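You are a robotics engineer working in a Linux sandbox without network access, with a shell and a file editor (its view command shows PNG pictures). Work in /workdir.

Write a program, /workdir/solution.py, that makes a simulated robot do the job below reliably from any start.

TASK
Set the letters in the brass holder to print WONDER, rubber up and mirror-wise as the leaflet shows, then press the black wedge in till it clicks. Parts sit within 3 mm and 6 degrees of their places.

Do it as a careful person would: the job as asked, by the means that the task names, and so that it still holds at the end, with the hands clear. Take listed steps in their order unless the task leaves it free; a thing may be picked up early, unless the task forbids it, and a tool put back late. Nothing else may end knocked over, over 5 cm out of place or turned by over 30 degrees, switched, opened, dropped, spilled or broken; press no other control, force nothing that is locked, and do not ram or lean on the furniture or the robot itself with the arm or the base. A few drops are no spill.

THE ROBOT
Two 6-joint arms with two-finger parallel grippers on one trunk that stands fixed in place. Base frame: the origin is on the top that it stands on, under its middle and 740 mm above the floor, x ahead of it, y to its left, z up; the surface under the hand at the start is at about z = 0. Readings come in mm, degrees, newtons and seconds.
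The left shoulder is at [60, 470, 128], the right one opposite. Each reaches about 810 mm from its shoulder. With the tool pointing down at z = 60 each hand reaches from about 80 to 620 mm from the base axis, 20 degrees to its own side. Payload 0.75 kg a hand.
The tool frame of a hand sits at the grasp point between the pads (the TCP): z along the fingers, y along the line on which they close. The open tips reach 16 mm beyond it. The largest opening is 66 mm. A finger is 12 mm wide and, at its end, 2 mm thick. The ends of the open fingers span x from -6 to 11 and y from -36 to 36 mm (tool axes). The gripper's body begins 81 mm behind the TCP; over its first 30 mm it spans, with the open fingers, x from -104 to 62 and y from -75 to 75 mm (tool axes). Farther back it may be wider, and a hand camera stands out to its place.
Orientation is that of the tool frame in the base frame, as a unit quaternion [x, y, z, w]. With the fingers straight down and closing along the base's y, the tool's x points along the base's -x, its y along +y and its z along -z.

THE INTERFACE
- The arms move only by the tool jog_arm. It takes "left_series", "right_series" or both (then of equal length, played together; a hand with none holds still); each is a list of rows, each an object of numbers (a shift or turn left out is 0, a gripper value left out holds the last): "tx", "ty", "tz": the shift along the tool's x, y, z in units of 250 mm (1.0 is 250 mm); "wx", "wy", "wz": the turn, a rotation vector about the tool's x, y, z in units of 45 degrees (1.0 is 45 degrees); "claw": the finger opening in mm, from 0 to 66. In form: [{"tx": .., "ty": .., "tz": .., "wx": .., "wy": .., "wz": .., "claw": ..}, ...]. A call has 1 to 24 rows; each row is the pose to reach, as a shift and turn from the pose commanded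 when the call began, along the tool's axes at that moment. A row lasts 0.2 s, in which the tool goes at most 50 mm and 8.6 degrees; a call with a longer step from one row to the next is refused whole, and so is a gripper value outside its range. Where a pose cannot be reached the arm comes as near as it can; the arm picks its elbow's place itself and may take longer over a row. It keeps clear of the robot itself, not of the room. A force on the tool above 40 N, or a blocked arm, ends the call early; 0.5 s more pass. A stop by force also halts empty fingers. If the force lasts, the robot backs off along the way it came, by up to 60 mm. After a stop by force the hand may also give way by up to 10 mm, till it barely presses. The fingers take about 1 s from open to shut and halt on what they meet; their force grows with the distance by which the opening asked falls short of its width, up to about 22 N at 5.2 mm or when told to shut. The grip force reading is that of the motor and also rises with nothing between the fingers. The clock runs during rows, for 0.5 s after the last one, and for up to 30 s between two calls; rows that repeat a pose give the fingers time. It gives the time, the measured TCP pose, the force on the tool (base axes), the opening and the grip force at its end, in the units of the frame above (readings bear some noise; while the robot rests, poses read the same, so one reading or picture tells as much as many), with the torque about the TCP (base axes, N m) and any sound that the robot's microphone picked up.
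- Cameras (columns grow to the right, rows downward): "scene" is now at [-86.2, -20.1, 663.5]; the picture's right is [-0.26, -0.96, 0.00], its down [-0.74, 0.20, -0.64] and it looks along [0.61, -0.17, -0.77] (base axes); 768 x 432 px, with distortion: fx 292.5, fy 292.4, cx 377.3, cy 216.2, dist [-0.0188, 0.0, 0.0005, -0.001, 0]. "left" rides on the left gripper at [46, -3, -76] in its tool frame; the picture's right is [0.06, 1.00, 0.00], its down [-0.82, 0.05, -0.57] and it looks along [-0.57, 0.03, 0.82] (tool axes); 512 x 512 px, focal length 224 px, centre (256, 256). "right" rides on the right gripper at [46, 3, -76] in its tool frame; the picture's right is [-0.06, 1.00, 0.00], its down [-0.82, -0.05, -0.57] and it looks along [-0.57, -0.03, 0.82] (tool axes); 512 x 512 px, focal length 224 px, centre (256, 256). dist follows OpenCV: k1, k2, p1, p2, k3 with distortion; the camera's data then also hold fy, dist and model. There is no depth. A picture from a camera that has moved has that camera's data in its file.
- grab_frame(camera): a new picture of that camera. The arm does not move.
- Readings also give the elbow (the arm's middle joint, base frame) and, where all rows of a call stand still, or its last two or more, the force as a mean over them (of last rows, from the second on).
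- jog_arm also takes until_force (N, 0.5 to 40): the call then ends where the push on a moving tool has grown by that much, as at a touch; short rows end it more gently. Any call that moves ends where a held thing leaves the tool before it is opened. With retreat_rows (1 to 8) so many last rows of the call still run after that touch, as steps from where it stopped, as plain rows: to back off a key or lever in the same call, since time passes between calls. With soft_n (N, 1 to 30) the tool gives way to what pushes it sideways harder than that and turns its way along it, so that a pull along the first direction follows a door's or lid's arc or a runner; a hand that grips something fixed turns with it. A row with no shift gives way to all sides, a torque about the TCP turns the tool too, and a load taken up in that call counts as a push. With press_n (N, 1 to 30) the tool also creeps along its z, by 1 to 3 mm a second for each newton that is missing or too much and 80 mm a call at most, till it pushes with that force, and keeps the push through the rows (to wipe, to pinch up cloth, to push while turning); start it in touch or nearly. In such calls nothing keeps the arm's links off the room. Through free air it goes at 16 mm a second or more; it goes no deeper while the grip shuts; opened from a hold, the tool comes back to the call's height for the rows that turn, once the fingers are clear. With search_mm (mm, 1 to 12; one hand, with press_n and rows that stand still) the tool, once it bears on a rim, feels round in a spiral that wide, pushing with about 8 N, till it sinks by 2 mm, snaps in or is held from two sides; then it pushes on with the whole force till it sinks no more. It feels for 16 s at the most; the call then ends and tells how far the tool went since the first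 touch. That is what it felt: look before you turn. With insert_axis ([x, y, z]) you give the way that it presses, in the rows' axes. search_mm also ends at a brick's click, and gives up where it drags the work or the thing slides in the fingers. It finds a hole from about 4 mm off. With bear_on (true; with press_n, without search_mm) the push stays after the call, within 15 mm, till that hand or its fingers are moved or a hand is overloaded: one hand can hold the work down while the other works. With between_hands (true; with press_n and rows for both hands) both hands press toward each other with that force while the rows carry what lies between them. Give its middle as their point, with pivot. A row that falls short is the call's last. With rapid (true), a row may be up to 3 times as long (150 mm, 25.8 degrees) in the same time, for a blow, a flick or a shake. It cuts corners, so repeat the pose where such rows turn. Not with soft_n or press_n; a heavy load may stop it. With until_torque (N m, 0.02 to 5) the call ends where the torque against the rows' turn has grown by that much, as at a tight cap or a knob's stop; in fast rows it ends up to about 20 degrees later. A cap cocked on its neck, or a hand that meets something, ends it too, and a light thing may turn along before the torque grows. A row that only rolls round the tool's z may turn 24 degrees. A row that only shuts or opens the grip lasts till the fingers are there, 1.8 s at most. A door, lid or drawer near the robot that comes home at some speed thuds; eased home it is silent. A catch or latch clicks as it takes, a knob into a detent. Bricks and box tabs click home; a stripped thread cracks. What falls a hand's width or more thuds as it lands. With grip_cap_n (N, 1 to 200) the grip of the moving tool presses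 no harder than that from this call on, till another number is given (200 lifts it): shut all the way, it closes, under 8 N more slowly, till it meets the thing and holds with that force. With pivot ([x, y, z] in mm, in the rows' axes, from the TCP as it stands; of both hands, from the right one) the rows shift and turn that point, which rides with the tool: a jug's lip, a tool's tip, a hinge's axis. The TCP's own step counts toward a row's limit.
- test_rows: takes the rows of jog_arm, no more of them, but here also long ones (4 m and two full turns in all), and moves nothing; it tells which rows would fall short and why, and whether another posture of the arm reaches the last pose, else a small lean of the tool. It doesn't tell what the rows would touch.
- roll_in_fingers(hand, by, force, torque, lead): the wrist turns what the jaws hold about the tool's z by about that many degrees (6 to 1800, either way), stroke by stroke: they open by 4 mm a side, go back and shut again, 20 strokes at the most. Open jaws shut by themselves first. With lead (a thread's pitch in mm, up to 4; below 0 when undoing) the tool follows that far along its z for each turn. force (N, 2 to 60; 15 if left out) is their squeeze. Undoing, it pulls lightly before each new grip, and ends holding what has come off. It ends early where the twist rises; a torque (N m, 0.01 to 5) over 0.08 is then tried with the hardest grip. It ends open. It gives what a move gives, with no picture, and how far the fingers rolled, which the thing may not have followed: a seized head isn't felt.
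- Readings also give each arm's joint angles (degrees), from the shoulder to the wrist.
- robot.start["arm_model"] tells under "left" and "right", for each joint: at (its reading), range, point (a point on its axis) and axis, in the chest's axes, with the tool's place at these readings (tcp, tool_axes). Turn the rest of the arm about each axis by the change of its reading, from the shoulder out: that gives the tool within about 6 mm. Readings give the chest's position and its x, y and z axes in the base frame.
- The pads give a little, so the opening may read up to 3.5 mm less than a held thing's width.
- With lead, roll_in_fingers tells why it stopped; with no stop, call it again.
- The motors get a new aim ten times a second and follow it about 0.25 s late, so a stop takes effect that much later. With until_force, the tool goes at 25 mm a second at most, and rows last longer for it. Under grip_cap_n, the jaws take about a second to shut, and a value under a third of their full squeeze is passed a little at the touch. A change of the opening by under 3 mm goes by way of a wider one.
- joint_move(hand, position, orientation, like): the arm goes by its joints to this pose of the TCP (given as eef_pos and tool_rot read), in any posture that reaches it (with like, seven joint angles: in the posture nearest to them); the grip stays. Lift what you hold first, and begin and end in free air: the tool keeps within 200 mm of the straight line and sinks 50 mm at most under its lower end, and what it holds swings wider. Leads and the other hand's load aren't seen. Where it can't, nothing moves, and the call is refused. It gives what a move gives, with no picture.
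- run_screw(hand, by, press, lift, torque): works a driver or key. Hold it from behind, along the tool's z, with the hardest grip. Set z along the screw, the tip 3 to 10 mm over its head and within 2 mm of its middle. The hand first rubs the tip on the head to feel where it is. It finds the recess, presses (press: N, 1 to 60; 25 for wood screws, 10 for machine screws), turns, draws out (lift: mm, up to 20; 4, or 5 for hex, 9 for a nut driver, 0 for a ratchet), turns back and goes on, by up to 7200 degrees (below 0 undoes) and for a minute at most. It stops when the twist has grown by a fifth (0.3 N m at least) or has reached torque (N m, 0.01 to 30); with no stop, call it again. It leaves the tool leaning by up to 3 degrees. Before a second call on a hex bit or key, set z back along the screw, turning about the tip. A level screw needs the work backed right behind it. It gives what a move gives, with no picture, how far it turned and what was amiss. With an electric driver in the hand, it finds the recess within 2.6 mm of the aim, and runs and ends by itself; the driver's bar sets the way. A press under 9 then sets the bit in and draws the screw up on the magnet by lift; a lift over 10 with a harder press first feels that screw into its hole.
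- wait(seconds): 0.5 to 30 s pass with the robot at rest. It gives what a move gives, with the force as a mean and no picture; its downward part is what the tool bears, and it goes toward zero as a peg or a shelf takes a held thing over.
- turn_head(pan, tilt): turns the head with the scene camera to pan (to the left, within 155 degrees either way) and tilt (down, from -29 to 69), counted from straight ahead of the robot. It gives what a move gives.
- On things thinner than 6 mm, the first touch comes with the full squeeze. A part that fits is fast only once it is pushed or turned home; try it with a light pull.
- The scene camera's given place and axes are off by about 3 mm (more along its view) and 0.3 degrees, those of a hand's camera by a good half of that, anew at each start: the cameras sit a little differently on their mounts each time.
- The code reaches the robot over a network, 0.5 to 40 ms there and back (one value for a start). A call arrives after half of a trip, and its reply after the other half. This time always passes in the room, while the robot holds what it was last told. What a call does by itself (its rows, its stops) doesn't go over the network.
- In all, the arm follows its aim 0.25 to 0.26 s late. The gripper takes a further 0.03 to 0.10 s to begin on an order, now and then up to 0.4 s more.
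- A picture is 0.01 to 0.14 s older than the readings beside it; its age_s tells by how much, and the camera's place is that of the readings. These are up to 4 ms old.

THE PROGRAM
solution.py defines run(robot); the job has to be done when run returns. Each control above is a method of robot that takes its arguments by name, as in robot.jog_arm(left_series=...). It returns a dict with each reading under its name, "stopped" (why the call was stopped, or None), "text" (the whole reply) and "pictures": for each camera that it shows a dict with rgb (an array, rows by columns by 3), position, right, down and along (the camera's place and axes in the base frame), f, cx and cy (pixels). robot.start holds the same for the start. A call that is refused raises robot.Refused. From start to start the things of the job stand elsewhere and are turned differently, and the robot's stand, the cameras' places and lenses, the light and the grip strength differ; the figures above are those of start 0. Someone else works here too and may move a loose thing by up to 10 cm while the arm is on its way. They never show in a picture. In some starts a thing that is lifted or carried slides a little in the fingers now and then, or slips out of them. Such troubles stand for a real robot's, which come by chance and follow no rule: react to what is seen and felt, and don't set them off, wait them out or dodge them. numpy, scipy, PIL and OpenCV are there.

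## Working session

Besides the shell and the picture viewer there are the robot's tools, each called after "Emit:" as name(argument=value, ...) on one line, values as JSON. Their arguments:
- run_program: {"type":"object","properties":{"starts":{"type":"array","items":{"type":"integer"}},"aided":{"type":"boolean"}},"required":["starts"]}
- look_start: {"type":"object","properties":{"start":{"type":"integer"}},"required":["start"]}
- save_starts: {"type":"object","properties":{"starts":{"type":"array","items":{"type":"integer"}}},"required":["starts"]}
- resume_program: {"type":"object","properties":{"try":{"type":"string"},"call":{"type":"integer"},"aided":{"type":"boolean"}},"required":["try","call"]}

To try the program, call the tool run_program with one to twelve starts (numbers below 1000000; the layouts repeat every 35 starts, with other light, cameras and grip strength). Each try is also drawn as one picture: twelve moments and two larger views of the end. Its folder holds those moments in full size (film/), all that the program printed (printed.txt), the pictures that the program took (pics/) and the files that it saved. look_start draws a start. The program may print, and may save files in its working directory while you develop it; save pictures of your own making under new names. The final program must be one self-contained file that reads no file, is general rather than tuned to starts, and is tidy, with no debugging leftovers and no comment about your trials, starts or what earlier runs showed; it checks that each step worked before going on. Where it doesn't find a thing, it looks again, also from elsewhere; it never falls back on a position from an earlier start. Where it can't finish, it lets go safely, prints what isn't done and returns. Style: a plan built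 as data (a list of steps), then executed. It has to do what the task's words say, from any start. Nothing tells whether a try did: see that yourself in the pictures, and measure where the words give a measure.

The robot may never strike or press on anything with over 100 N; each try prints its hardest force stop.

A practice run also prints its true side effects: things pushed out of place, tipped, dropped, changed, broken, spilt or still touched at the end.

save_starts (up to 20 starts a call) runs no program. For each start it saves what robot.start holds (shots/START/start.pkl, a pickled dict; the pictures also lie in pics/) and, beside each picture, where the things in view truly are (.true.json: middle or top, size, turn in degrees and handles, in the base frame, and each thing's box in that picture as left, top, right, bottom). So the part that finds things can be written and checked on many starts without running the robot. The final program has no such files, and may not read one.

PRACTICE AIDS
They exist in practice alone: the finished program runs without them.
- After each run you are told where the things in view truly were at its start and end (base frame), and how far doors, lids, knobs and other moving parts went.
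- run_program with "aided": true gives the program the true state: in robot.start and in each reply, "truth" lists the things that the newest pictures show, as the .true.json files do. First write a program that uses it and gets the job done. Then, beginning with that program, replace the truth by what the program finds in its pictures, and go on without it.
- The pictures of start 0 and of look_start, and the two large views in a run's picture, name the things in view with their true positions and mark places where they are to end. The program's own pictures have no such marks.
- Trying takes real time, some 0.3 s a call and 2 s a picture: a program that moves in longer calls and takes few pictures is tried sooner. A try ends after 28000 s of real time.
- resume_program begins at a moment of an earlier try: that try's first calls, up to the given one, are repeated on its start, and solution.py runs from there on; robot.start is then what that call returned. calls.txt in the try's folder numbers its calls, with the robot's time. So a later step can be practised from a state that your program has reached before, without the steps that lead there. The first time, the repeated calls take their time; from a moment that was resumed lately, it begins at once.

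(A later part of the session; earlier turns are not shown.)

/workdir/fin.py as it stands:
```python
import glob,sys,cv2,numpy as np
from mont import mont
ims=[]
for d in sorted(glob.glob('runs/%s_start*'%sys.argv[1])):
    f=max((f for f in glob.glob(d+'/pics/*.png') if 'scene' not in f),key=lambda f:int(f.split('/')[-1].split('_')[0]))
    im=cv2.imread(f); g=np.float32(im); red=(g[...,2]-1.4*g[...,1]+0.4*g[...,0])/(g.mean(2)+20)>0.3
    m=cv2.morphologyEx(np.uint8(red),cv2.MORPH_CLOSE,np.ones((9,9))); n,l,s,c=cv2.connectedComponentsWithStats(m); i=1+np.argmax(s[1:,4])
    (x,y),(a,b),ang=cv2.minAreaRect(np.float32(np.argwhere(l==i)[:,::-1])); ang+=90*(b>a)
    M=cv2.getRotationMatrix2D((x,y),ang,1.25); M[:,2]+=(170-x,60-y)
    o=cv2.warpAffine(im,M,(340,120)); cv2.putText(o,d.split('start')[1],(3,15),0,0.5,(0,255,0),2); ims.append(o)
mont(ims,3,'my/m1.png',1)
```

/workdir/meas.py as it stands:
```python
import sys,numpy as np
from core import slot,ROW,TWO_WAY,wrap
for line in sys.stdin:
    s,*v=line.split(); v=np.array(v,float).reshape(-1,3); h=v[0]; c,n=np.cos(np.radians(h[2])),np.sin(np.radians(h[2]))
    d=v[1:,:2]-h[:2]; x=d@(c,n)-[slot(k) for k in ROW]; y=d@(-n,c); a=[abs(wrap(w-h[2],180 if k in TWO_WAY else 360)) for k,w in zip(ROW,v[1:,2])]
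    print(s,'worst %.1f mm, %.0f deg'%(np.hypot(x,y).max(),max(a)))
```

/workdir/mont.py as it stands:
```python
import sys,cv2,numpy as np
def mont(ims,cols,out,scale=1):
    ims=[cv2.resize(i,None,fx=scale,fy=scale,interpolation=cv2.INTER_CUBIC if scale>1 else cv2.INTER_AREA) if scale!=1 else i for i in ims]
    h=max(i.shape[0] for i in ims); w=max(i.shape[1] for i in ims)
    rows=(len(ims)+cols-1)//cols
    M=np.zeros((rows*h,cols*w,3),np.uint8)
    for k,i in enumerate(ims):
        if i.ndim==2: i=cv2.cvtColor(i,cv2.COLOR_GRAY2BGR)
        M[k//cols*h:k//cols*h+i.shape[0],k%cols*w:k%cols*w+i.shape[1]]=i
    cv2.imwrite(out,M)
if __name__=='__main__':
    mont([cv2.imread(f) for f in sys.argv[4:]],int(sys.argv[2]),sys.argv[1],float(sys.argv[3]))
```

Emit:
run_program(starts=[348,349,350,351,352,353,354,355,356,357,358,359])

```text
start 348: the program ran to its end; ended at 325 s after 323 calls; force stops 0; side effects: none; picture: runs/067_start348/film.png
truly, at the start (base frame, mm): brass letter holder middle [193.0, -155.0, 12.0], turned 82.0 degrees; letter r stamp middle [228.0, -408.0, 16.0], turned -95.0 degrees; letter e stamp middle [471.0, -200.0, 16.0], turned -156.0 degrees; letter d stamp middle [321.0, 12.0, 16.0], turned -91.0 degrees; letter n stamp middle [392.0, -27.0, 16.0], turned 160.0 degrees; letter o stamp middle [287.0, -343.0, 16.0], turned 169.0 degrees; letter w stamp middle [305.0, -164.0, 16.0], turned -142.0 degrees; locking wedge middle [393.0, -312.0, 14.0], turned 145.0 degrees; shrine column middle [423.0, 395.0, 69.0], turned -90.0 degrees; shrine column middle [423.0, 335.0, 69.0], turned -90.0 degrees; letter s stamp middle [338.0, -410.0, 16.0], turned -90.0 degrees; shrine plinth middle [318.0, 545.0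, 10.0], turned -90.0 degrees; column stand middle [423.0, 365.0, 10.0], turned -90.0 degrees; leaflet middle [626.0, 545.0, 133.0], turned -90.0 degrees; shrine roof middle [298.0, 320.0, 22.0], turned -90.0 degrees; brass finial middle [413.0, 270.0, 15.0], turned -90.0 degrees
truly, at the end (base frame, mm): brass letter holder middle [194.0, -155.0, 12.0], turned 82.0 degrees; letter r stamp middle [186.0, -213.0, 27.0], turned 82.0 degrees; letter e stamp middle [188.0, -198.0, 27.0], turned 82.0 degrees; letter d stamp middle [190.0, -181.0, 27.0], turned 82.0 degrees; letter n stamp middle [193.0, -163.0, 27.0], turned -98.0 degrees; letter o stamp middle [195.0, -142.0, 27.0], turned -98.0 degrees; letter w stamp middle [199.0, -118.0, 27.0], turned 82.0 degrees; locking wedge middle [202.0, -96.0, 25.0], turned -98.0 degrees; shrine column middle [423.0, 395.0, 69.0], turned -90.0 degrees; letter s stamp middle [338.0, -410.0, 16.0], turned -90.0 degrees; shrine column middle [423.0, 335.0, 69.0], turned -90.0 degrees; shrine plinth middle [318.0, 545.0, 10.0], turned -90.0 degrees; column stand middle [423.0, 365.0, 10.0], turned -90.0 degrees; leaflet middle [626.0, 545.0, 133.0], turned -90.0 degrees; shrine roof middle [298.0, 320.0, 22.0], turned -90.0 degrees; brass finial middle [413.0, 270.0, 15.0], turned -90.0 degrees
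WONDER is set and the wedge has clicked.

start 349: the program ran to its end; ended at 398 s after 292 calls; force stops 0; side effects: none; picture: runs/067_start349/film.png
truly, at the start (base frame, mm): brass letter holder middle [222.0, -190.0, 12.0], turned 38.0 degrees; letter r stamp middle [425.0, -220.0, 16.0], turned -94.0 degrees; letter e stamp middle [477.0, 34.0, 16.0], turned 87.0 degrees; letter d stamp middle [460.0, -180.0, 16.0], turned 161.0 degrees; letter n stamp middle [382.0, -276.0, 16.0], turned -59.0 degrees; letter o stamp middle [221.0, -497.0, 16.0], turned 178.0 degrees; letter w stamp middle [426.0, -61.0, 16.0], turned 168.0 degrees; locking wedge middle [349.0, -169.0, 14.0], turned -28.0 degrees; letter a stamp middle [268.0, -20.0, 16.0], turned -90.0 degrees; brass finial middle [413.0, 220.0, 15.0], turned -90.0 degrees; letter s stamp middle [338.0, -410.0, 16.0], turned -90.0 degrees; brass finial middle [413.0, 270.0, 15.0], turned -90.0 degrees; shrine column middle [423.0, 335.0, 69.0], turned -90.0 degrees; shrine roof middle [298.0, 320.0, 22.0], turned -90.0 degrees; moss paint tub middle [678.0, 105.0, 23.0], turned -90.0 degrees; leaflet middle [629.0, -218.0, 133.0], turned -89.0 degrees
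truly, at the end (base frame, mm): brass letter holder middle [215.0, -197.0, 12.0], turned 38.0 degrees; letter r stamp middle [168.0, -233.0, 27.0], turned 38.0 degrees; letter e stamp middle [181.0, -223.0, 27.0], turned 38.0 degrees; letter d stamp middle [194.0, -213.0, 27.0], turned 38.0 degrees; letter n stamp middle [208.0, -202.0, 27.0], turned -142.0 degrees; letter o stamp middle [225.0, -189.0, 27.0], turned 38.0 degrees; letter w stamp middle [244.0, -174.0, 27.0], turned 38.0 degrees; locking wedge middle [262.0, -161.0, 25.0], turned 38.0 degrees; shrine column middle [423.0, 395.0, 69.0], turned -90.0 degrees; shrine column middle [423.0, 335.0, 69.0], turned -90.0 degrees; letter s stamp middle [338.0, -410.0, 16.0], turned -90.0 degrees; shrine plinth middle [318.0, 545.0, 10.0], turned -90.0 degrees; column stand middle [423.0, 365.0, 10.0], turned -90.0 degrees; leaflet middle [626.0, 545.0, 133.0], turned -90.0 degrees; shrine roof middle [298.0, 320.0, 22.0], turned -90.0 degrees; brass finial middle [413.0, 270.0, 15.0], turned -90.0 degrees
Trying to set the R: the R is not where it was.
WONDER is set and the wedge has clicked.

start 350: the program ran to its end; ended at 304 s after 256 calls; force stops 0; side effects: none; picture: runs/067_start350/film.png
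truly, at the start (base frame, mm): brass letter holder middle [235.0, -272.0, 12.0], turned 178.0 degrees; letter r stamp middle [136.0, -375.0, 16.0], turned -94.0 degrees; letter e stamp middle [486.0, -43.0, 16.0], turned -175.0 degrees; letter d stamp middle [317.0, -208.0, 16.0], turned 33.0 degrees; letter n stamp middle [350.0, -257.0, 16.0], turned 27.0 degrees; letter o stamp middle [288.0, -494.0, 16.0], turned -105.0 degrees; letter w stamp middle [234.0, -133.0, 16.0], turned 35.0 degrees; locking wedge middle [280.0, -387.0, 14.0], turned -150.0 degrees; shrine column middle [423.0, 395.0, 69.0], turned -90.0 degrees; shrine column middle [423.0, 335.0, 69.0], turned -90.0 degrees; letter s stamp middle [338.0, -410.0, 16.0], turned -90.0 degrees; shrine plinth middle [318.0, 545.0, 10.0], turned -90.0 degrees; column stand middle [423.0, 365.0, 10.0], turned -90.0 degrees; leaflet middle [627.0, 545.0, 133.0], turned -90.0 degrees; shrine roof middle [298.0, 320.0, 22.0], turned -90.0 degrees; brass finial middle [413.0, 270.0, 15.0], turned -90.0 degrees
truly, at the end (base frame, mm): brass letter holder middle [240.0, -265.0, 12.0], turned 178.0 degrees; letter r stamp middle [299.0, -267.0, 27.0], turned 178.0 degrees; letter e stamp middle [283.0, -267.0, 27.0], turned 178.0 degrees; letter d stamp middle [266.0, -266.0, 27.0], turned 178.0 degrees; letter n stamp middle [248.0, -265.0, 27.0], turned 178.0 degrees; letter o stamp middle [227.0, -264.0, 27.0], turned -2.0 degrees; letter w stamp middle [203.0, -264.0, 27.0], turned 178.0 degrees; locking wedge middle [181.0, -263.0, 25.0], turned -1.0 degrees; shrine column middle [423.0, 395.0, 69.0], turned -90.0 degrees; shrine column middle [423.0, 335.0, 69.0], turned -90.0 degrees; shrine plinth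 middle [318.0, 545.0, 10.0], turned -90.0 degrees; column stand middle [423.0, 365.0, 10.0], turned -90.0 degrees; letter s stamp middle [338.0, -410.0, 16.0], turned -90.0 degrees; leaflet middle [627.0, 545.0, 133.0], turned -90.0 degrees; shrine roof middle [298.0, 320.0, 22.0], turned -90.0 degrees; brass finial middle [413.0, 270.0, 15.0], turned -90.0 degrees
Trying to set the D: the D is not where it was.
WONDER is set and the wedge has clicked.

start 351: the program ran to its end; ended at 337 s after 230 calls; force stops 0; side effects: none; picture: runs/067_start351/film.png
truly, at the start (base frame, mm): brass letter holder middle [299.0, -206.0, 12.0], turned -153.0 degrees; letter r stamp middle [399.0, -77.0, 16.0], turned -17.0 degrees; letter e stamp middle [356.0, 132.0, 16.0], turned 19.0 degrees; letter d stamp middle [165.0, -225.0, 16.0], turned -144.0 degrees; letter n stamp middle [244.0, -400.0, 16.0], turned -80.0 degrees; letter o stamp middle [291.0, -360.0, 16.0], turned -122.0 degrees; letter w stamp middle [242.0, -121.0, 16.0], turned 170.0 degrees; locking wedge middle [319.0, 14.0, 14.0], turned 15.0 degrees; shrine column middle [423.0, 395.0, 69.0], turned -90.0 degrees; shrine column middle [423.0, 335.0, 69.0], turned -90.0 degrees; letter s stamp middle [338.0, -410.0, 16.0], turned -90.0 degrees; shrine plinth middle [318.0, 545.0, 10.0], turned -90.0 degrees; column stand middle [423.0, 365.0, 10.0], turned -90.0 degrees; leaflet middle [626.0, 545.0, 133.0], turned -90.0 degrees; shrine roof middle [298.0, 320.0, 22.0], turned -90.0 degrees; brass finial middle [413.0, 270.0, 15.0], turned -90.0 degrees
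truly, at the end (base frame, mm): brass letter holder middle [301.0, -205.0, 12.0], turned -153.0 degrees; letter r stamp middle [353.0, -178.0, 27.0], turned -153.0 degrees; letter e stamp middle [338.0, -185.0, 27.0], turned -153.0 degrees; letter d stamp middle [324.0, -193.0, 27.0], turned -153.0 degrees; letter n stamp middle [307.0, -201.0, 27.0], turned 27.0 degrees; letter o stamp middle [289.0, -211.0, 27.0], turned 27.0 degrees; letter w stamp middle [267.0, -222.0, 27.0], turned -153.0 degrees; locking wedge middle [248.0, -232.0, 25.0], turned 27.0 degrees; shrine column middle [423.0, 395.0, 69.0], turned -90.0 degrees; shrine column middle [423.0, 335.0, 69.0], turned -90.0 degrees; letter s stamp middle [338.0, -410.0, 16.0], turned -90.0 degrees; shrine plinth middle [318.0, 545.0, 10.0], turned -90.0 degrees; column stand middle [423.0, 365.0, 10.0], turned -90.0 degrees; leaflet middle [626.0, 545.0, 133.0], turned -90.0 degrees; shrine roof middle [298.0, 320.0, 22.0], turned -90.0 degrees; brass finial middle [413.0, 270.0, 15.0], turned -90.0 degrees
WONDER is set and the wedge has clicked.

start 352: the program ran to its end; ended at 352 s after 241 calls; force stops 0; side effects: none; picture: runs/067_start352/film.png
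truly, at the start (base frame, mm): brass letter holder middle [298.0, -189.0, 12.0], turned -82.0 degrees; letter r stamp middle [424.0, -357.0, 16.0], turned 88.0 degrees; letter e stamp middle [448.0, -74.0, 16.0], turned -31.0 degrees; letter d stamp middle [396.0, -93.0, 16.0], turned -177.0 degrees; letter n stamp middle [265.0, -359.0, 16.0], turned -176.0 degrees; letter o stamp middle [345.0, -60.0, 16.0], turned -23.0 degrees; letter w stamp middle [93.0, -111.0, 16.0], turned 70.0 degrees; locking wedge middle [181.0, -51.0, 14.0], turned -1.0 degrees; shrine column middle [423.0, 395.0, 69.0], turned -90.0 degrees; shrine column middle [423.0, 335.0, 69.0], turned -90.0 degrees; shrine plinth middle [318.0, 545.0, 10.0], turned -90.0 degrees; column stand middle [423.0, 365.0, 10.0], turned -90.0 degrees; leaflet middle [627.0, 545.0, 133.0], turned -90.0 degrees; shrine roof middle [298.0, 320.0, 22.0], turned -90.0 degrees; brass finial middle [413.0, 270.0, 15.0], turned -90.0 degrees; letter s stamp middle [338.0, -410.0, 16.0], turned -90.0 degrees
truly, at the end (base frame, mm): brass letter holder middle [298.0, -189.0, 12.0], turned -82.0 degrees; letter r stamp middle [289.0, -131.0, 27.0], turned -81.0 degrees; letter e stamp middle [291.0, -147.0, 27.0], turned -81.0 degrees; letter d stamp middle [294.0, -163.0, 27.0], turned -81.0 degrees; letter n stamp middle [297.0, -181.0, 27.0], turned 99.0 degrees; letter o stamp middle [300.0, -202.0, 27.0], turned 99.0 degrees; letter w stamp middle [303.0, -226.0, 27.0], turned -81.0 degrees; locking wedge middle [306.0, -248.0, 25.0], turned 98.0 degrees; shrine column middle [423.0, 395.0, 69.0], turned -90.0 degrees; shrine column middle [423.0, 335.0, 69.0], turned -90.0 degrees; shrine plinth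 middle [318.0, 545.0, 10.0], turned -90.0 degrees; column stand middle [423.0, 365.0, 10.0], turned -90.0 degrees; letter s stamp middle [338.0, -410.0, 16.0], turned -90.0 degrees; leaflet middle [627.0, 545.0, 133.0], turned -90.0 degrees; shrine roof middle [298.0, 320.0, 22.0], turned -90.0 degrees; brass finial middle [413.0, 270.0, 15.0], turned -90.0 degrees
Trying to set the D: the D is not where it was.
WONDER is set and the wedge has clicked.

start 353: the program ran to its end; ended at 297 s after 206 calls; force stops 0; side effects: none; picture: runs/067_start353/film.png
truly, at the start (base frame, mm): brass letter holder middle [265.0, -253.0, 12.0], turned -111.0 degrees; letter r stamp middle [373.0, -453.0, 16.0], turned 107.0 degrees; letter e stamp middle [408.0, -151.0, 16.0], turned -3.0 degrees; letter d stamp middle [385.0, -69.0, 16.0], turned 125.0 degrees; letter n stamp middle [463.0, -214.0, 16.0], turned -39.0 degrees; letter o stamp middle [301.0, -129.0, 16.0], turned -125.0 degrees; letter w stamp middle [431.0, -65.0, 16.0], turned 173.0 degrees; locking wedge middle [363.0, -238.0, 14.0], turned 48.0 degrees; shrine column middle [423.0, 395.0, 69.0], turned -90.0 degrees; shrine column middle [423.0, 335.0, 69.0], turned -90.0 degrees; letter s stamp middle [338.0, -410.0, 16.0], turned -90.0 degrees; shrine plinth middle [318.0, 545.0, 10.0], turned -90.0 degrees; column stand middle [423.0, 365.0, 10.0], turned -90.0 degrees; leaflet middle [626.0, 545.0, 133.0], turned -90.0 degrees; shrine roof middle [298.0, 320.0, 22.0], turned -90.0 degrees; brass finial middle [413.0, 270.0, 15.0], turned -90.0 degrees
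truly, at the end (base frame, mm): brass letter holder middle [265.0, -253.0, 12.0], turned -111.0 degrees; letter r stamp middle [286.0, -198.0, 27.0], turned -111.0 degrees; letter e stamp middle [281.0, -213.0, 27.0], turned -111.0 degrees; letter d stamp middle [275.0, -228.0, 27.0], turned -111.0 degrees; letter n stamp middle [268.0, -246.0, 27.0], turned 69.0 degrees; letter o stamp middle [261.0, -265.0, 27.0], turned 69.0 degrees; letter w stamp middle [252.0, -287.0, 27.0], turned -111.0 degrees; locking wedge middle [245.0, -308.0, 25.0], turned -111.0 degrees; letter s stamp middle [338.0, -410.0, 16.0], turned -90.0 degrees; shrine column middle [423.0, 395.0, 69.0], turned -90.0 degrees; shrine column middle [423.0, 335.0, 69.0], turned -90.0 degrees; shrine plinth middle [318.0, 545.0, 10.0], turned -90.0 degrees; column stand middle [423.0, 365.0, 10.0], turned -90.0 degrees; leaflet middle [626.0, 545.0, 133.0], turned -90.0 degrees; shrine roof middle [298.0, 320.0, 22.0], turned -90.0 degrees; brass finial middle [413.0, 270.0, 15.0], turned -90.0 degrees
WONDER is set and the wedge has clicked.

start 354: the program ran to its end; ended at 310 s after 213 calls; force stops 0; side effects: none; picture: runs/067_start354/film.png
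truly, at the start (base frame, mm): brass letter holder middle [253.0, -241.0, 12.0], turned 169.0 degrees; letter r stamp middle [452.0, -135.0, 16.0], turned -163.0 degrees; letter e stamp middle [444.0, -234.0, 16.0], turned -78.0 degrees; letter d stamp middle [407.0, -78.0, 16.0], turned 22.0 degrees; letter n stamp middle [318.0, -334.0, 16.0], turned 27.0 degrees; letter o stamp middle [343.0, -109.0, 16.0], turned 58.0 degrees; letter w stamp middle [323.0, 42.0, 16.0], turned -32.0 degrees; locking wedge middle [430.0, -308.0, 14.0], turned -169.0 degrees; letter a stamp middle [268.0, -20.0, 16.0], turned -90.0 degrees; letter s stamp middle [338.0, -410.0, 16.0], turned -90.0 degrees; brass finial middle [413.0, 220.0, 15.0], turned -90.0 degrees; brass finial middle [413.0, 270.0, 15.0], turned -90.0 degrees; leaflet middle [603.0, -211.0, 133.0], turned -90.0 degrees; shrine roof middle [298.0, 320.0, 22.0], turned -90.0 degrees; shrine column middle [423.0, 335.0, 69.0], turned -90.0 degrees; column stand middle [423.0, 365.0, 10.0], turned -90.0 degrees
truly, at the end (base frame, mm): brass letter holder middle [254.0, -241.0, 12.0], turned 169.0 degrees; letter r stamp middle [311.0, -252.0, 27.0], turned 169.0 degrees; letter e stamp middle [296.0, -249.0, 27.0], turned 169.0 degrees; letter d stamp middle [280.0, -246.0, 27.0], turned 169.0 degrees; letter n stamp middle [261.0, -242.0, 27.0], turned 169.0 degrees; letter o stamp middle [241.0, -238.0, 27.0], turned 169.0 degrees; letter w stamp middle [218.0, -234.0, 27.0], turned 169.0 degrees; locking wedge middle [196.0, -230.0, 25.0], turned -11.0 degrees; shrine column middle [423.0, 395.0, 69.0], turned -90.0 degrees; shrine column middle [423.0, 335.0, 69.0], turned -90.0 degrees; letter s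 stamp middle [338.0, -410.0, 16.0], turned -90.0 degrees; shrine plinth middle [318.0, 545.0, 10.0], turned -90.0 degrees; column stand middle [423.0, 365.0, 10.0], turned -90.0 degrees; leaflet middle [626.0, 545.0, 133.0], turned -90.0 degrees; shrine roof middle [298.0, 320.0, 22.0], turned -90.0 degrees; brass finial middle [413.0, 270.0, 15.0], turned -90.0 degrees
WONDER is set and the wedge has clicked.

start 355: the program ran to its end; ended at 507 s after 429 calls; force stops 0; side effects: none; picture: runs/067_start355/film.png
truly, at the start (base frame, mm): brass letter holder middle [223.0, 115.0, 12.0], turned -83.0 degrees; letter r stamp middle [434.0, -168.0, 16.0], turned -56.0 degrees; letter e stamp middle [298.0, -27.0, 16.0], turned 71.0 degrees; letter d stamp middle [337.0, -178.0, 16.0], turned -19.0 degrees; letter n stamp middle [196.0, -427.0, 16.0], turned 129.0 degrees; letter o stamp middle [137.0, -186.0, 16.0], turned 55.0 degrees; letter w stamp middle [424.0, -9.0, 16.0], turned -138.0 degrees; locking wedge middle [306.0, -84.0, 14.0], turned -116.0 degrees; letter a stamp middle [218.0, -20.0, 16.0], turned -90.0 degrees; leaflet middle [573.0, -193.0, 133.0], turned -92.0 degrees; letter s stamp middle [288.0, -410.0, 16.0], turned -90.0 degrees; brass finial middle [363.0, 220.0, 15.0], turned -90.0 degrees; brass finial middle [363.0, 270.0, 15.0], turned -90.0 degrees; shrine column middle [373.0, 335.0, 69.0], turned -90.0 degrees; shrine roof middle [248.0, 320.0, 22.0], turned -90.0 degrees; shrine column middle [373.0, 395.0, 69.0], turned -90.0 degrees
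truly, at the end (base frame, mm): brass letter holder middle [223.0, 116.0, 12.0], turned -83.0 degrees; letter r stamp middle [215.0, 174.0, 27.0], turned -83.0 degrees; letter e stamp middle [218.0, 158.0, 27.0], turned -83.0 degrees; letter d stamp middle [220.0, 142.0, 27.0], turned -83.0 degrees; letter n stamp middle [221.0, 123.0, 27.0], turned 97.0 degrees; letter o stamp middle [225.0, 103.0, 27.0], turned -83.0 degrees; letter w stamp middle [227.0, 79.0, 27.0], turned -83.0 degrees; locking wedge middle [230.0, 57.0, 25.0], turned 98.0 degrees; shrine column middle [373.0, 395.0, 69.0], turned -90.0 degrees; shrine column middle [373.0, 335.0, 69.0], turned -90.0 degrees; leaflet middle [577.0, 545.0, 133.0], turned -90.0 degrees; column stand middle [373.0, 365.0, 10.0], turned -90.0 degrees; letter s stamp middle [288.0, -410.0, 16.0], turned -90.0 degrees; shrine plinth middle [268.0, 545.0, 10.0], turned -90.0 degrees; brass finial middle [363.0, 270.0, 15.0], turned -90.0 degrees; shrine roof middle [248.0, 320.0, 22.0], turned -90.0 degrees
Trying to set the N: the N is not where it was.
WONDER is set and the wedge has clicked.

start 356: the program ran to its end; ended at 354 s after 295 calls; force stops 0; side effects: none; picture: runs/067_start356/film.png
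truly, at the start (base frame, mm): brass letter holder middle [197.0, -231.0, 12.0], turned -4.0 degrees; letter r stamp middle [189.0, -409.0, 16.0], turned 79.0 degrees; letter e stamp middle [399.0, -200.0, 16.0], turned 141.0 degrees; letter d stamp middle [290.0, -136.0, 16.0], turned -93.0 degrees; letter n stamp middle [305.0, -219.0, 16.0], turned 131.0 degrees; letter o stamp middle [414.0, -158.0, 16.0], turned -70.0 degrees; letter w stamp middle [351.0, -115.0, 16.0], turned 156.0 degrees; locking wedge middle [352.0, -217.0, 14.0], turned 78.0 degrees; shrine column middle [423.0, 395.0, 69.0], turned -90.0 degrees; shrine column middle [423.0, 335.0, 69.0], turned -90.0 degrees; letter s stamp middle [338.0, -410.0, 16.0], turned -90.0 degrees; shrine plinth middle [318.0, 545.0, 10.0], turned -90.0 degrees; column stand middle [423.0, 365.0, 10.0], turned -90.0 degrees; leaflet middle [627.0, 545.0, 133.0], turned -90.0 degrees; shrine roof middle [298.0, 320.0, 22.0], turned -90.0 degrees; brass finial middle [413.0, 270.0, 15.0], turned -90.0 degrees
truly, at the end (base frame, mm): brass letter holder middle [197.0, -232.0, 12.0], turned -4.0 degrees; letter r stamp middle [138.0, -227.0, 27.0], turned -4.0 degrees; letter e stamp middle [154.0, -228.0, 27.0], turned -4.0 degrees; letter d stamp middle [170.0, -230.0, 27.0], turned -4.0 degrees; letter n stamp middle [189.0, -231.0, 27.0], turned -4.0 degrees; letter o stamp middle [210.0, -232.0, 27.0], turned 176.0 degrees; letter w stamp middle [234.0, -234.0, 27.0], turned -4.0 degrees; locking wedge middle [256.0, -236.0, 25.0], turned 176.0 degrees; shrine column middle [423.0, 395.0, 69.0], turned -90.0 degrees; shrine column middle [423.0, 335.0, 69.0], turned -90.0 degrees; letter s stamp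 middle [338.0, -410.0, 16.0], turned -90.0 degrees; shrine plinth middle [318.0, 545.0, 10.0], turned -90.0 degrees; column stand middle [423.0, 365.0, 10.0], turned -90.0 degrees; leaflet middle [627.0, 545.0, 133.0], turned -90.0 degrees; shrine roof middle [298.0, 320.0, 22.0], turned -90.0 degrees; brass finial middle [413.0, 270.0, 15.0], turned -90.0 degrees
WONDER is set and the wedge has clicked.

start 357: the program ran to its end; ended at 426 s after 275 calls; force stops 0; side effects: none; picture: runs/067_start357/film.png
truly, at the start (base frame, mm): brass letter holder middle [278.0, 67.0, 12.0], turned -1.0 degrees; letter r stamp middle [280.0, -288.0, 16.0], turned 171.0 degrees; letter e stamp middle [24.0, -203.0, 16.0], turned 109.0 degrees; letter d stamp middle [307.0, -140.0, 16.0], turned -80.0 degrees; letter n stamp middle [262.0, -10.0, 16.0], turned -118.0 degrees; letter o stamp middle [257.0, -139.0, 16.0], turned 133.0 degrees; letter w stamp middle [181.0, -74.0, 16.0], turned 51.0 degrees; locking wedge middle [348.0, -133.0, 14.0], turned -179.0 degrees; brass finial middle [313.0, 220.0, 15.0], turned -90.0 degrees; brass finial middle [313.0, 270.0, 15.0], turned -90.0 degrees; letter a stamp middle [168.0, -20.0, 16.0], turned -90.0 degrees; shrine column middle [323.0, 335.0, 69.0], turned -90.0 degrees; leaflet middle [505.0, -176.0, 133.0], turned -98.0 degrees; moss paint tub middle [578.0, 105.0, 23.0], turned -90.0 degrees; indigo paint tub middle [598.0, 175.0, 23.0], turned -72.0 degrees; shrine column middle [323.0, 395.0, 69.0], turned -90.0 degrees
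truly, at the end (base frame, mm): brass letter holder middle [277.0, 67.0, 12.0], turned 0.0 degrees; letter r stamp middle [219.0, 67.0, 27.0], turned 0.0 degrees; letter e stamp middle [234.0, 67.0, 27.0], turned 0.0 degrees; letter d stamp middle [251.0, 67.0, 27.0], turned 0.0 degrees; letter n stamp middle [270.0, 67.0, 27.0], turned 180.0 degrees; letter o stamp middle [290.0, 67.0, 27.0], turned 0.0 degrees; letter w stamp middle [314.0, 66.0, 27.0], turned 0.0 degrees; locking wedge middle [337.0, 66.0, 25.0], turned 0.0 degrees; shrine column middle [323.0, 395.0, 69.0], turned -90.0 degrees; leaflet middle [526.0, 545.0, 133.0], turned -90.0 degrees; shrine column middle [323.0, 335.0, 69.0], turned -90.0 degrees; column stand middle [323.0, 365.0, 10.0], turned -90.0 degrees; letter s stamp middle [238.0, -410.0, 16.0], turned -90.0 degrees; plum paint tub middle [578.0, -495.0, 23.0], turned -105.0 degrees; shrine plinth middle [218.0, 545.0, 10.0], turned -90.0 degrees; brass finial middle [313.0, 270.0, 15.0], turned -90.0 degrees
WONDER is set and the wedge has clicked.

start 358: the program ran to its end; ended at 380 s after 236 calls; force stops 0; side effects: none; picture: runs/067_start358/film.png
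truly, at the start (base frame, mm): brass letter holder middle [128.0, -22.0, 12.0], turned 67.0 degrees; letter r stamp middle [277.0, -191.0, 16.0], turned 106.0 degrees; letter e stamp middle [429.0, -356.0, 16.0], turned 146.0 degrees; letter d stamp middle [472.0, -131.0, 16.0], turned -135.0 degrees; letter n stamp middle [251.0, -268.0, 16.0], turned -120.0 degrees; letter o stamp middle [413.0, -249.0, 16.0], turned -110.0 degrees; letter w stamp middle [488.0, -286.0, 16.0], turned 16.0 degrees; locking wedge middle [452.0, 29.0, 14.0], turned 165.0 degrees; shrine column middle [423.0, 345.0, 69.0], turned -90.0 degrees; shrine plinth middle [318.0, 495.0, 10.0], turned -90.0 degrees; shrine column middle [423.0, 285.0, 69.0], turned -90.0 degrees; column stand middle [423.0, 315.0, 10.0], turned -90.0 degrees; leaflet middle [627.0, 495.0, 133.0], turned -90.0 degrees; shrine roof middle [298.0, 270.0, 22.0], turned -90.0 degrees; brass finial middle [413.0, 220.0, 15.0], turned -90.0 degrees; slotted panel stand middle [333.0, 720.0, 10.0], turned -90.0 degrees
truly, at the end (base frame, mm): brass letter holder middle [127.0, -26.0, 12.0], turned 67.0 degrees; letter r stamp middle [104.0, -80.0, 27.0], turned 67.0 degrees; letter e stamp middle [110.0, -66.0, 27.0], turned 67.0 degrees; letter d stamp middle [116.0, -51.0, 27.0], turned 67.0 degrees; letter n stamp middle [124.0, -33.0, 27.0], turned -113.0 degrees; letter o stamp middle [132.0, -14.0, 27.0], turned 67.0 degrees; letter w stamp middle [141.0, 8.0, 27.0], turned 67.0 degrees; locking wedge middle [150.0, 28.0, 25.0], turned 67.0 degrees; shrine column middle [423.0, 345.0, 69.0], turned -90.0 degrees; letter s stamp middle [338.0, -460.0, 16.0], turned -90.0 degrees; shrine plinth middle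 [318.0, 495.0, 10.0], turned -90.0 degrees; shrine column middle [423.0, 285.0, 69.0], turned -90.0 degrees; leaflet middle [627.0, 495.0, 133.0], turned -90.0 degrees; column stand middle [423.0, 315.0, 10.0], turned -90.0 degrees; shrine roof middle [298.0, 270.0, 22.0], turned -90.0 degrees; leaflet middle [626.0, -269.0, 133.0], turned -91.0 degrees
WONDER is set and the wedge has clicked.

start 359: the program ran to its end; ended at 291 s after 346 calls; force stops 0; side effects: none; picture: runs/067_start359/film.png
truly, at the start (base frame, mm): brass letter holder middle [180.0, -325.0, 12.0], turned 47.0 degrees; letter r stamp middle [274.0, -261.0, 16.0], turned -104.0 degrees; letter e stamp middle [316.0, -311.0, 16.0], turned -169.0 degrees; letter d stamp middle [344.0, -91.0, 16.0], turned 21.0 degrees; letter n stamp middle [265.0, -177.0, 16.0], turned 107.0 degrees; letter o stamp middle [432.0, -224.0, 16.0], turned 146.0 degrees; letter w stamp middle [398.0, -100.0, 16.0], turned 53.0 degrees; locking wedge middle [299.0, -512.0, 14.0], turned 108.0 degrees; shrine column middle [423.0, 345.0, 69.0], turned -90.0 degrees; shrine plinth middle [318.0, 495.0, 10.0], turned -90.0 degrees; shrine column middle [423.0, 285.0, 69.0], turned -90.0 degrees; letter s stamp middle [338.0, -460.0, 16.0], turned -90.0 degrees; leaflet middle [627.0, 495.0, 133.0], turned -90.0 degrees; column stand middle [423.0, 315.0, 10.0], turned -90.0 degrees; leaflet middle [594.0, -238.0, 133.0], turned -94.0 degrees; shrine roof middle [298.0, 270.0, 22.0], turned -90.0 degrees
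truly, at the end (base frame, mm): brass letter holder middle [180.0, -325.0, 12.0], turned 47.0 degrees; letter r stamp middle [140.0, -368.0, 27.0], turned 47.0 degrees; letter e stamp middle [151.0, -357.0, 27.0], turned 47.0 degrees; letter d stamp middle [162.0, -345.0, 27.0], turned 47.0 degrees; letter n stamp middle [175.0, -331.0, 27.0], turned 47.0 degrees; letter o stamp middle [189.0, -316.0, 27.0], turned -133.0 degrees; letter w stamp middle [206.0, -298.0, 27.0], turned 46.0 degrees; locking wedge middle [221.0, -282.0, 25.0], turned 46.0 degrees; letter s stamp middle [338.0, -460.0, 16.0], turned -90.0 degrees; shrine column middle [423.0, 345.0, 69.0], turned -90.0 degrees; shrine plinth middle [318.0, 495.0, 10.0], turned -90.0 degrees; shrine column middle [423.0, 285.0, 69.0], turned -90.0 degrees; leaflet middle [627.0, 495.0, 133.0], turned -90.0 degrees; column stand middle [423.0, 315.0, 10.0], turned -90.0 degrees; leaflet middle [594.0, -238.0, 133.0], turned -94.0 degrees; shrine roof middle [298.0, 270.0, 22.0], turned -90.0 degrees
WONDER is set and the wedge has clicked.
```

```bash
cd /workdir && python3 meas.py <<'E'
348 194 -155 82 186 -213 82 188 -198 82 190 -181 82 193 -163 -98 195 -142 -98 199 -118 82 202 -96 -98
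349 215 -197 38 168 -233 38 181 -223 38 194 -213 38 208 -202 -142 225 -189 38 244 -174 38 262 -161 38
350 240 -265 178 299 -267 178 283 -267 178 266 -266 178 248 -265 178 227 -264 -2 203 -264 178 181 -263 -1
351 301 -205 -153 353 -178 -153 338 -185 -153 324 -193 -153 307 -201 27 289 -211 27 267 -222 -153 248 -232 27
352 298 -189 -82 289 -131 -81 291 -147 -81 294 -163 -81 297 -181 99 300 -202 99 303 -226 -81 306 -248 98
353 265 -253 -111 286 -198 -111 281 -213 -111 275 -228 -111 268 -246 69 261 -265 69 252 -287 -111 245 -308 -111
354 254 -241 169 311 -252 169 296 -249 169 280 -246 169 261 -242 169 241 -238 169 218 -234 169 196 -230 -11
355 223 116 -83 215 174 -83 218 158 -83 220 142 -83 221 123 97 225 103 -83 227 79 -83 230 57 98
356 197 -232 -4 138 -227 -4 154 -228 -4 170 -230 -4 189 -231 -4 210 -232 176 234 -234 -4 256 -236 176
357 277 67 0 219 67 0 234 67 0 251 67 0 270 67 180 290 67 0 314 66 0 337 66 0
358 127 -26 67 104 -80 67 110 -66 67 116 -51 67 124 -33 -113 132 -14 67 141 8 67 150 28 67
359 180 -325 47 140 -368 47 151 -357 47 162 -345 47 175 -331 47 189 -316 -133 206 -298 46 221 -282 46
E
python3 fin.py 067; cmp solution.py my/solution_run065.py && echo same; cat runs/06[567]_start*/printed.txt | sed 's/stopped in row [0-9]*/stopped/' | sort | uniq -c | cut -c1-150; grep -l "left the tool" runs/06[567]_start*/printed.txt
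```

```text
348 worst 0.9 mm, 0 deg
349 worst 0.9 mm, 0 deg
350 worst 0.6 mm, 1 deg
351 worst 1.4 mm, 0 deg
352 worst 1.2 mm, 1 deg
353 worst 1.1 mm, 0 deg
354 worst 0.8 mm, 0 deg
355 worst 1.3 mm, 1 deg
356 worst 1.1 mm, 0 deg
357 worst 1.6 mm, 0 deg
358 worst 0.8 mm, 0 deg
359 worst 1.0 mm, 1 deg
same
      1 Trying to press the wedge in till it clicks: stopped (right hand): the held thing left the tool; the commanded pose is now the measured one.
      3 Trying to set the D: the D is not where it was.
      1 Trying to set the E: the E has left the fingers.
      2 Trying to set the N: stopped (right hand): the held thing left the tool; the commanded pose is now the measured one.
      1 Trying to set the N: the N has left the fingers.
      4 Trying to set the N: the N is not where it was.
      5 Trying to set the O: stopped (right hand): the held thing left the tool; the commanded pose is now the measured one.
      1 Trying to set the O: the O is not in its place.
      2 Trying to set the O: the O is not where it was.
      1 Trying to set the R: the R is not where it was.
      1 Trying to set the W: stopped (right hand): the held thing left the tool; the commanded pose is now the measured one.
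     36 WONDER is set and the wedge has clicked.
runs/065_start324/printed.txt
runs/065_start328/printed.txt
runs/066_start336/printed.txt
runs/066_start342/printed.txt
runs/066_start344/printed.txt
```

View /workdir/my/m1.png

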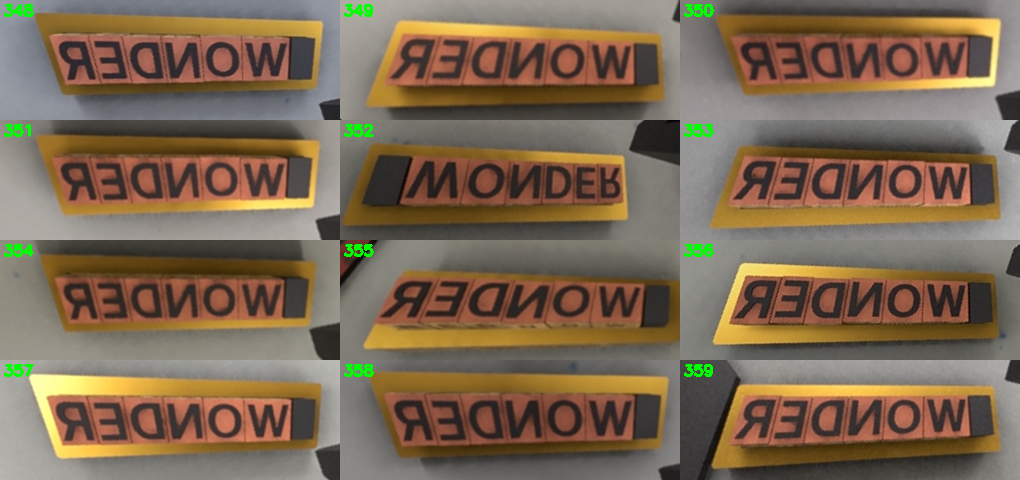

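View /workdir/runs/066_start336/film.png

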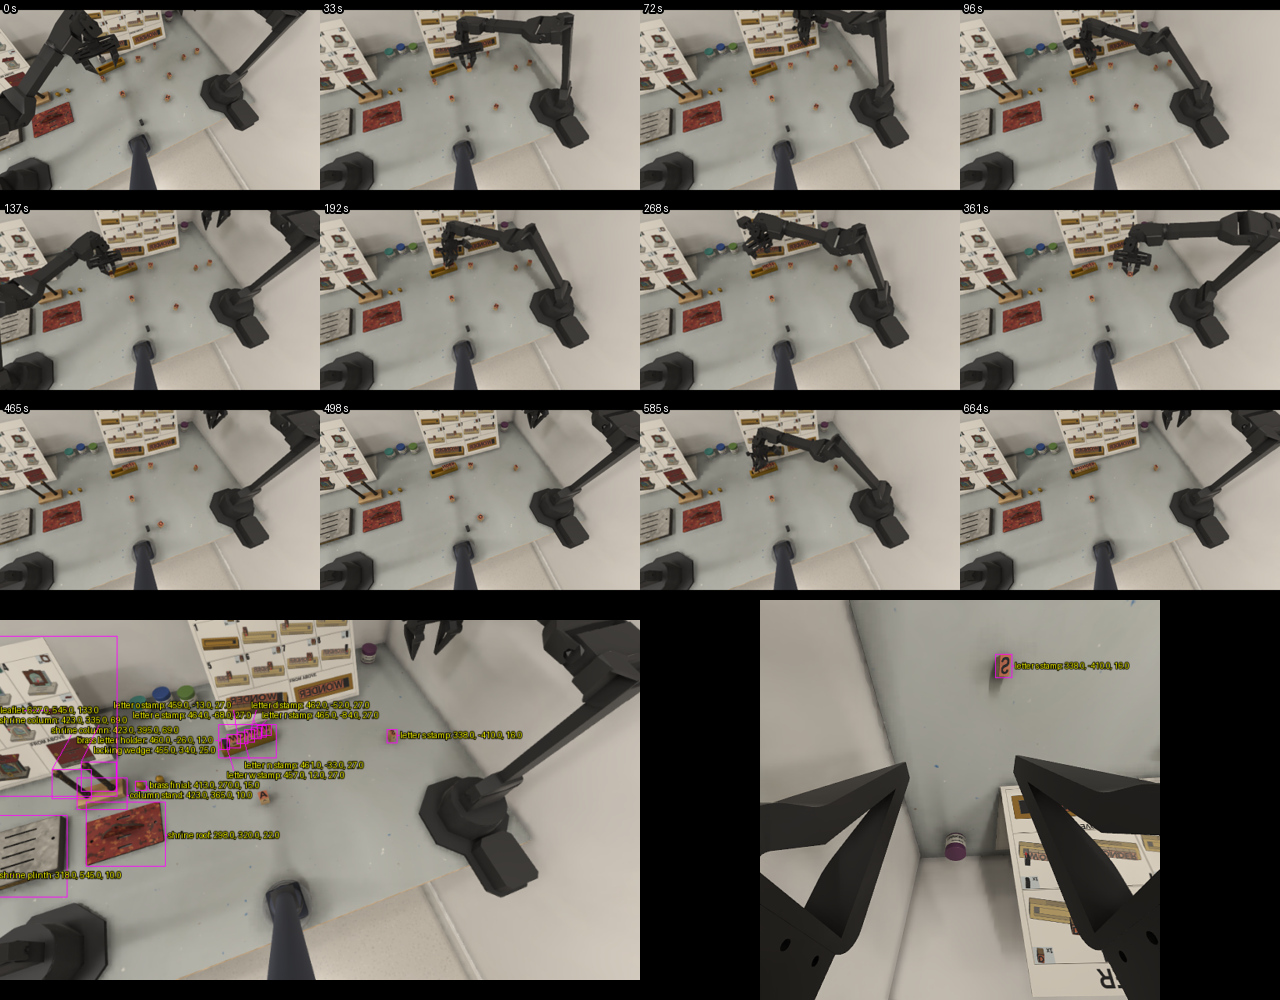

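```bash
cd /workdir && sed -n 1,16p solution.py; grep -n -i -E "open\(|imwrite|imread|pickle|truth|start [0-9]|trial|debug|TODO|sleep" solution.py; echo ---; sed -n '/^def run(/,$p' solution.py; echo ---; grep -n -E "TRIES|ATTEMPTS|PLAN" solution.py; sed -n '/def execute/,/^def run(/p' solution.py | head -90
```

```text
"""Set the rubber letters of WONDER into the brass holder and lock them with the wedge.

Lengths are in mm, angles in degrees, poses are 4 x 4 matrices in the base frame.  A piece's own
frame has its origin under its foot, z up and x along the line of type.  The holder's x points to
the end that takes the wedge, so a piece that is set has the holder's axes.
"""
import itertools
from collections import namedtuple

import cv2
import numpy as np
from scipy.ndimage import gaussian_filter1d, maximum_filter
from scipy.spatial.transform import Rotation

# ------------------------------------------------------------------------------------- the things

---
def run(robot):
    job = Job(robot)
    for number, step in enumerate(PLAN):
        if not carry_out(job, step):
            job.let_go()
            print("Not done: " + "; ".join(left.words for left in PLAN[number:]) + ".")
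            return
    print("WONDER is set and the wedge has clicked.")
---
1359:ATTEMPTS = 12
1945:PLAN = [
1955:    for attempt in range(ATTEMPTS):
1968:    for number, step in enumerate(PLAN):
1971:            print("Not done: " + "; ".join(left.words for left in PLAN[number:]) + ".")
```

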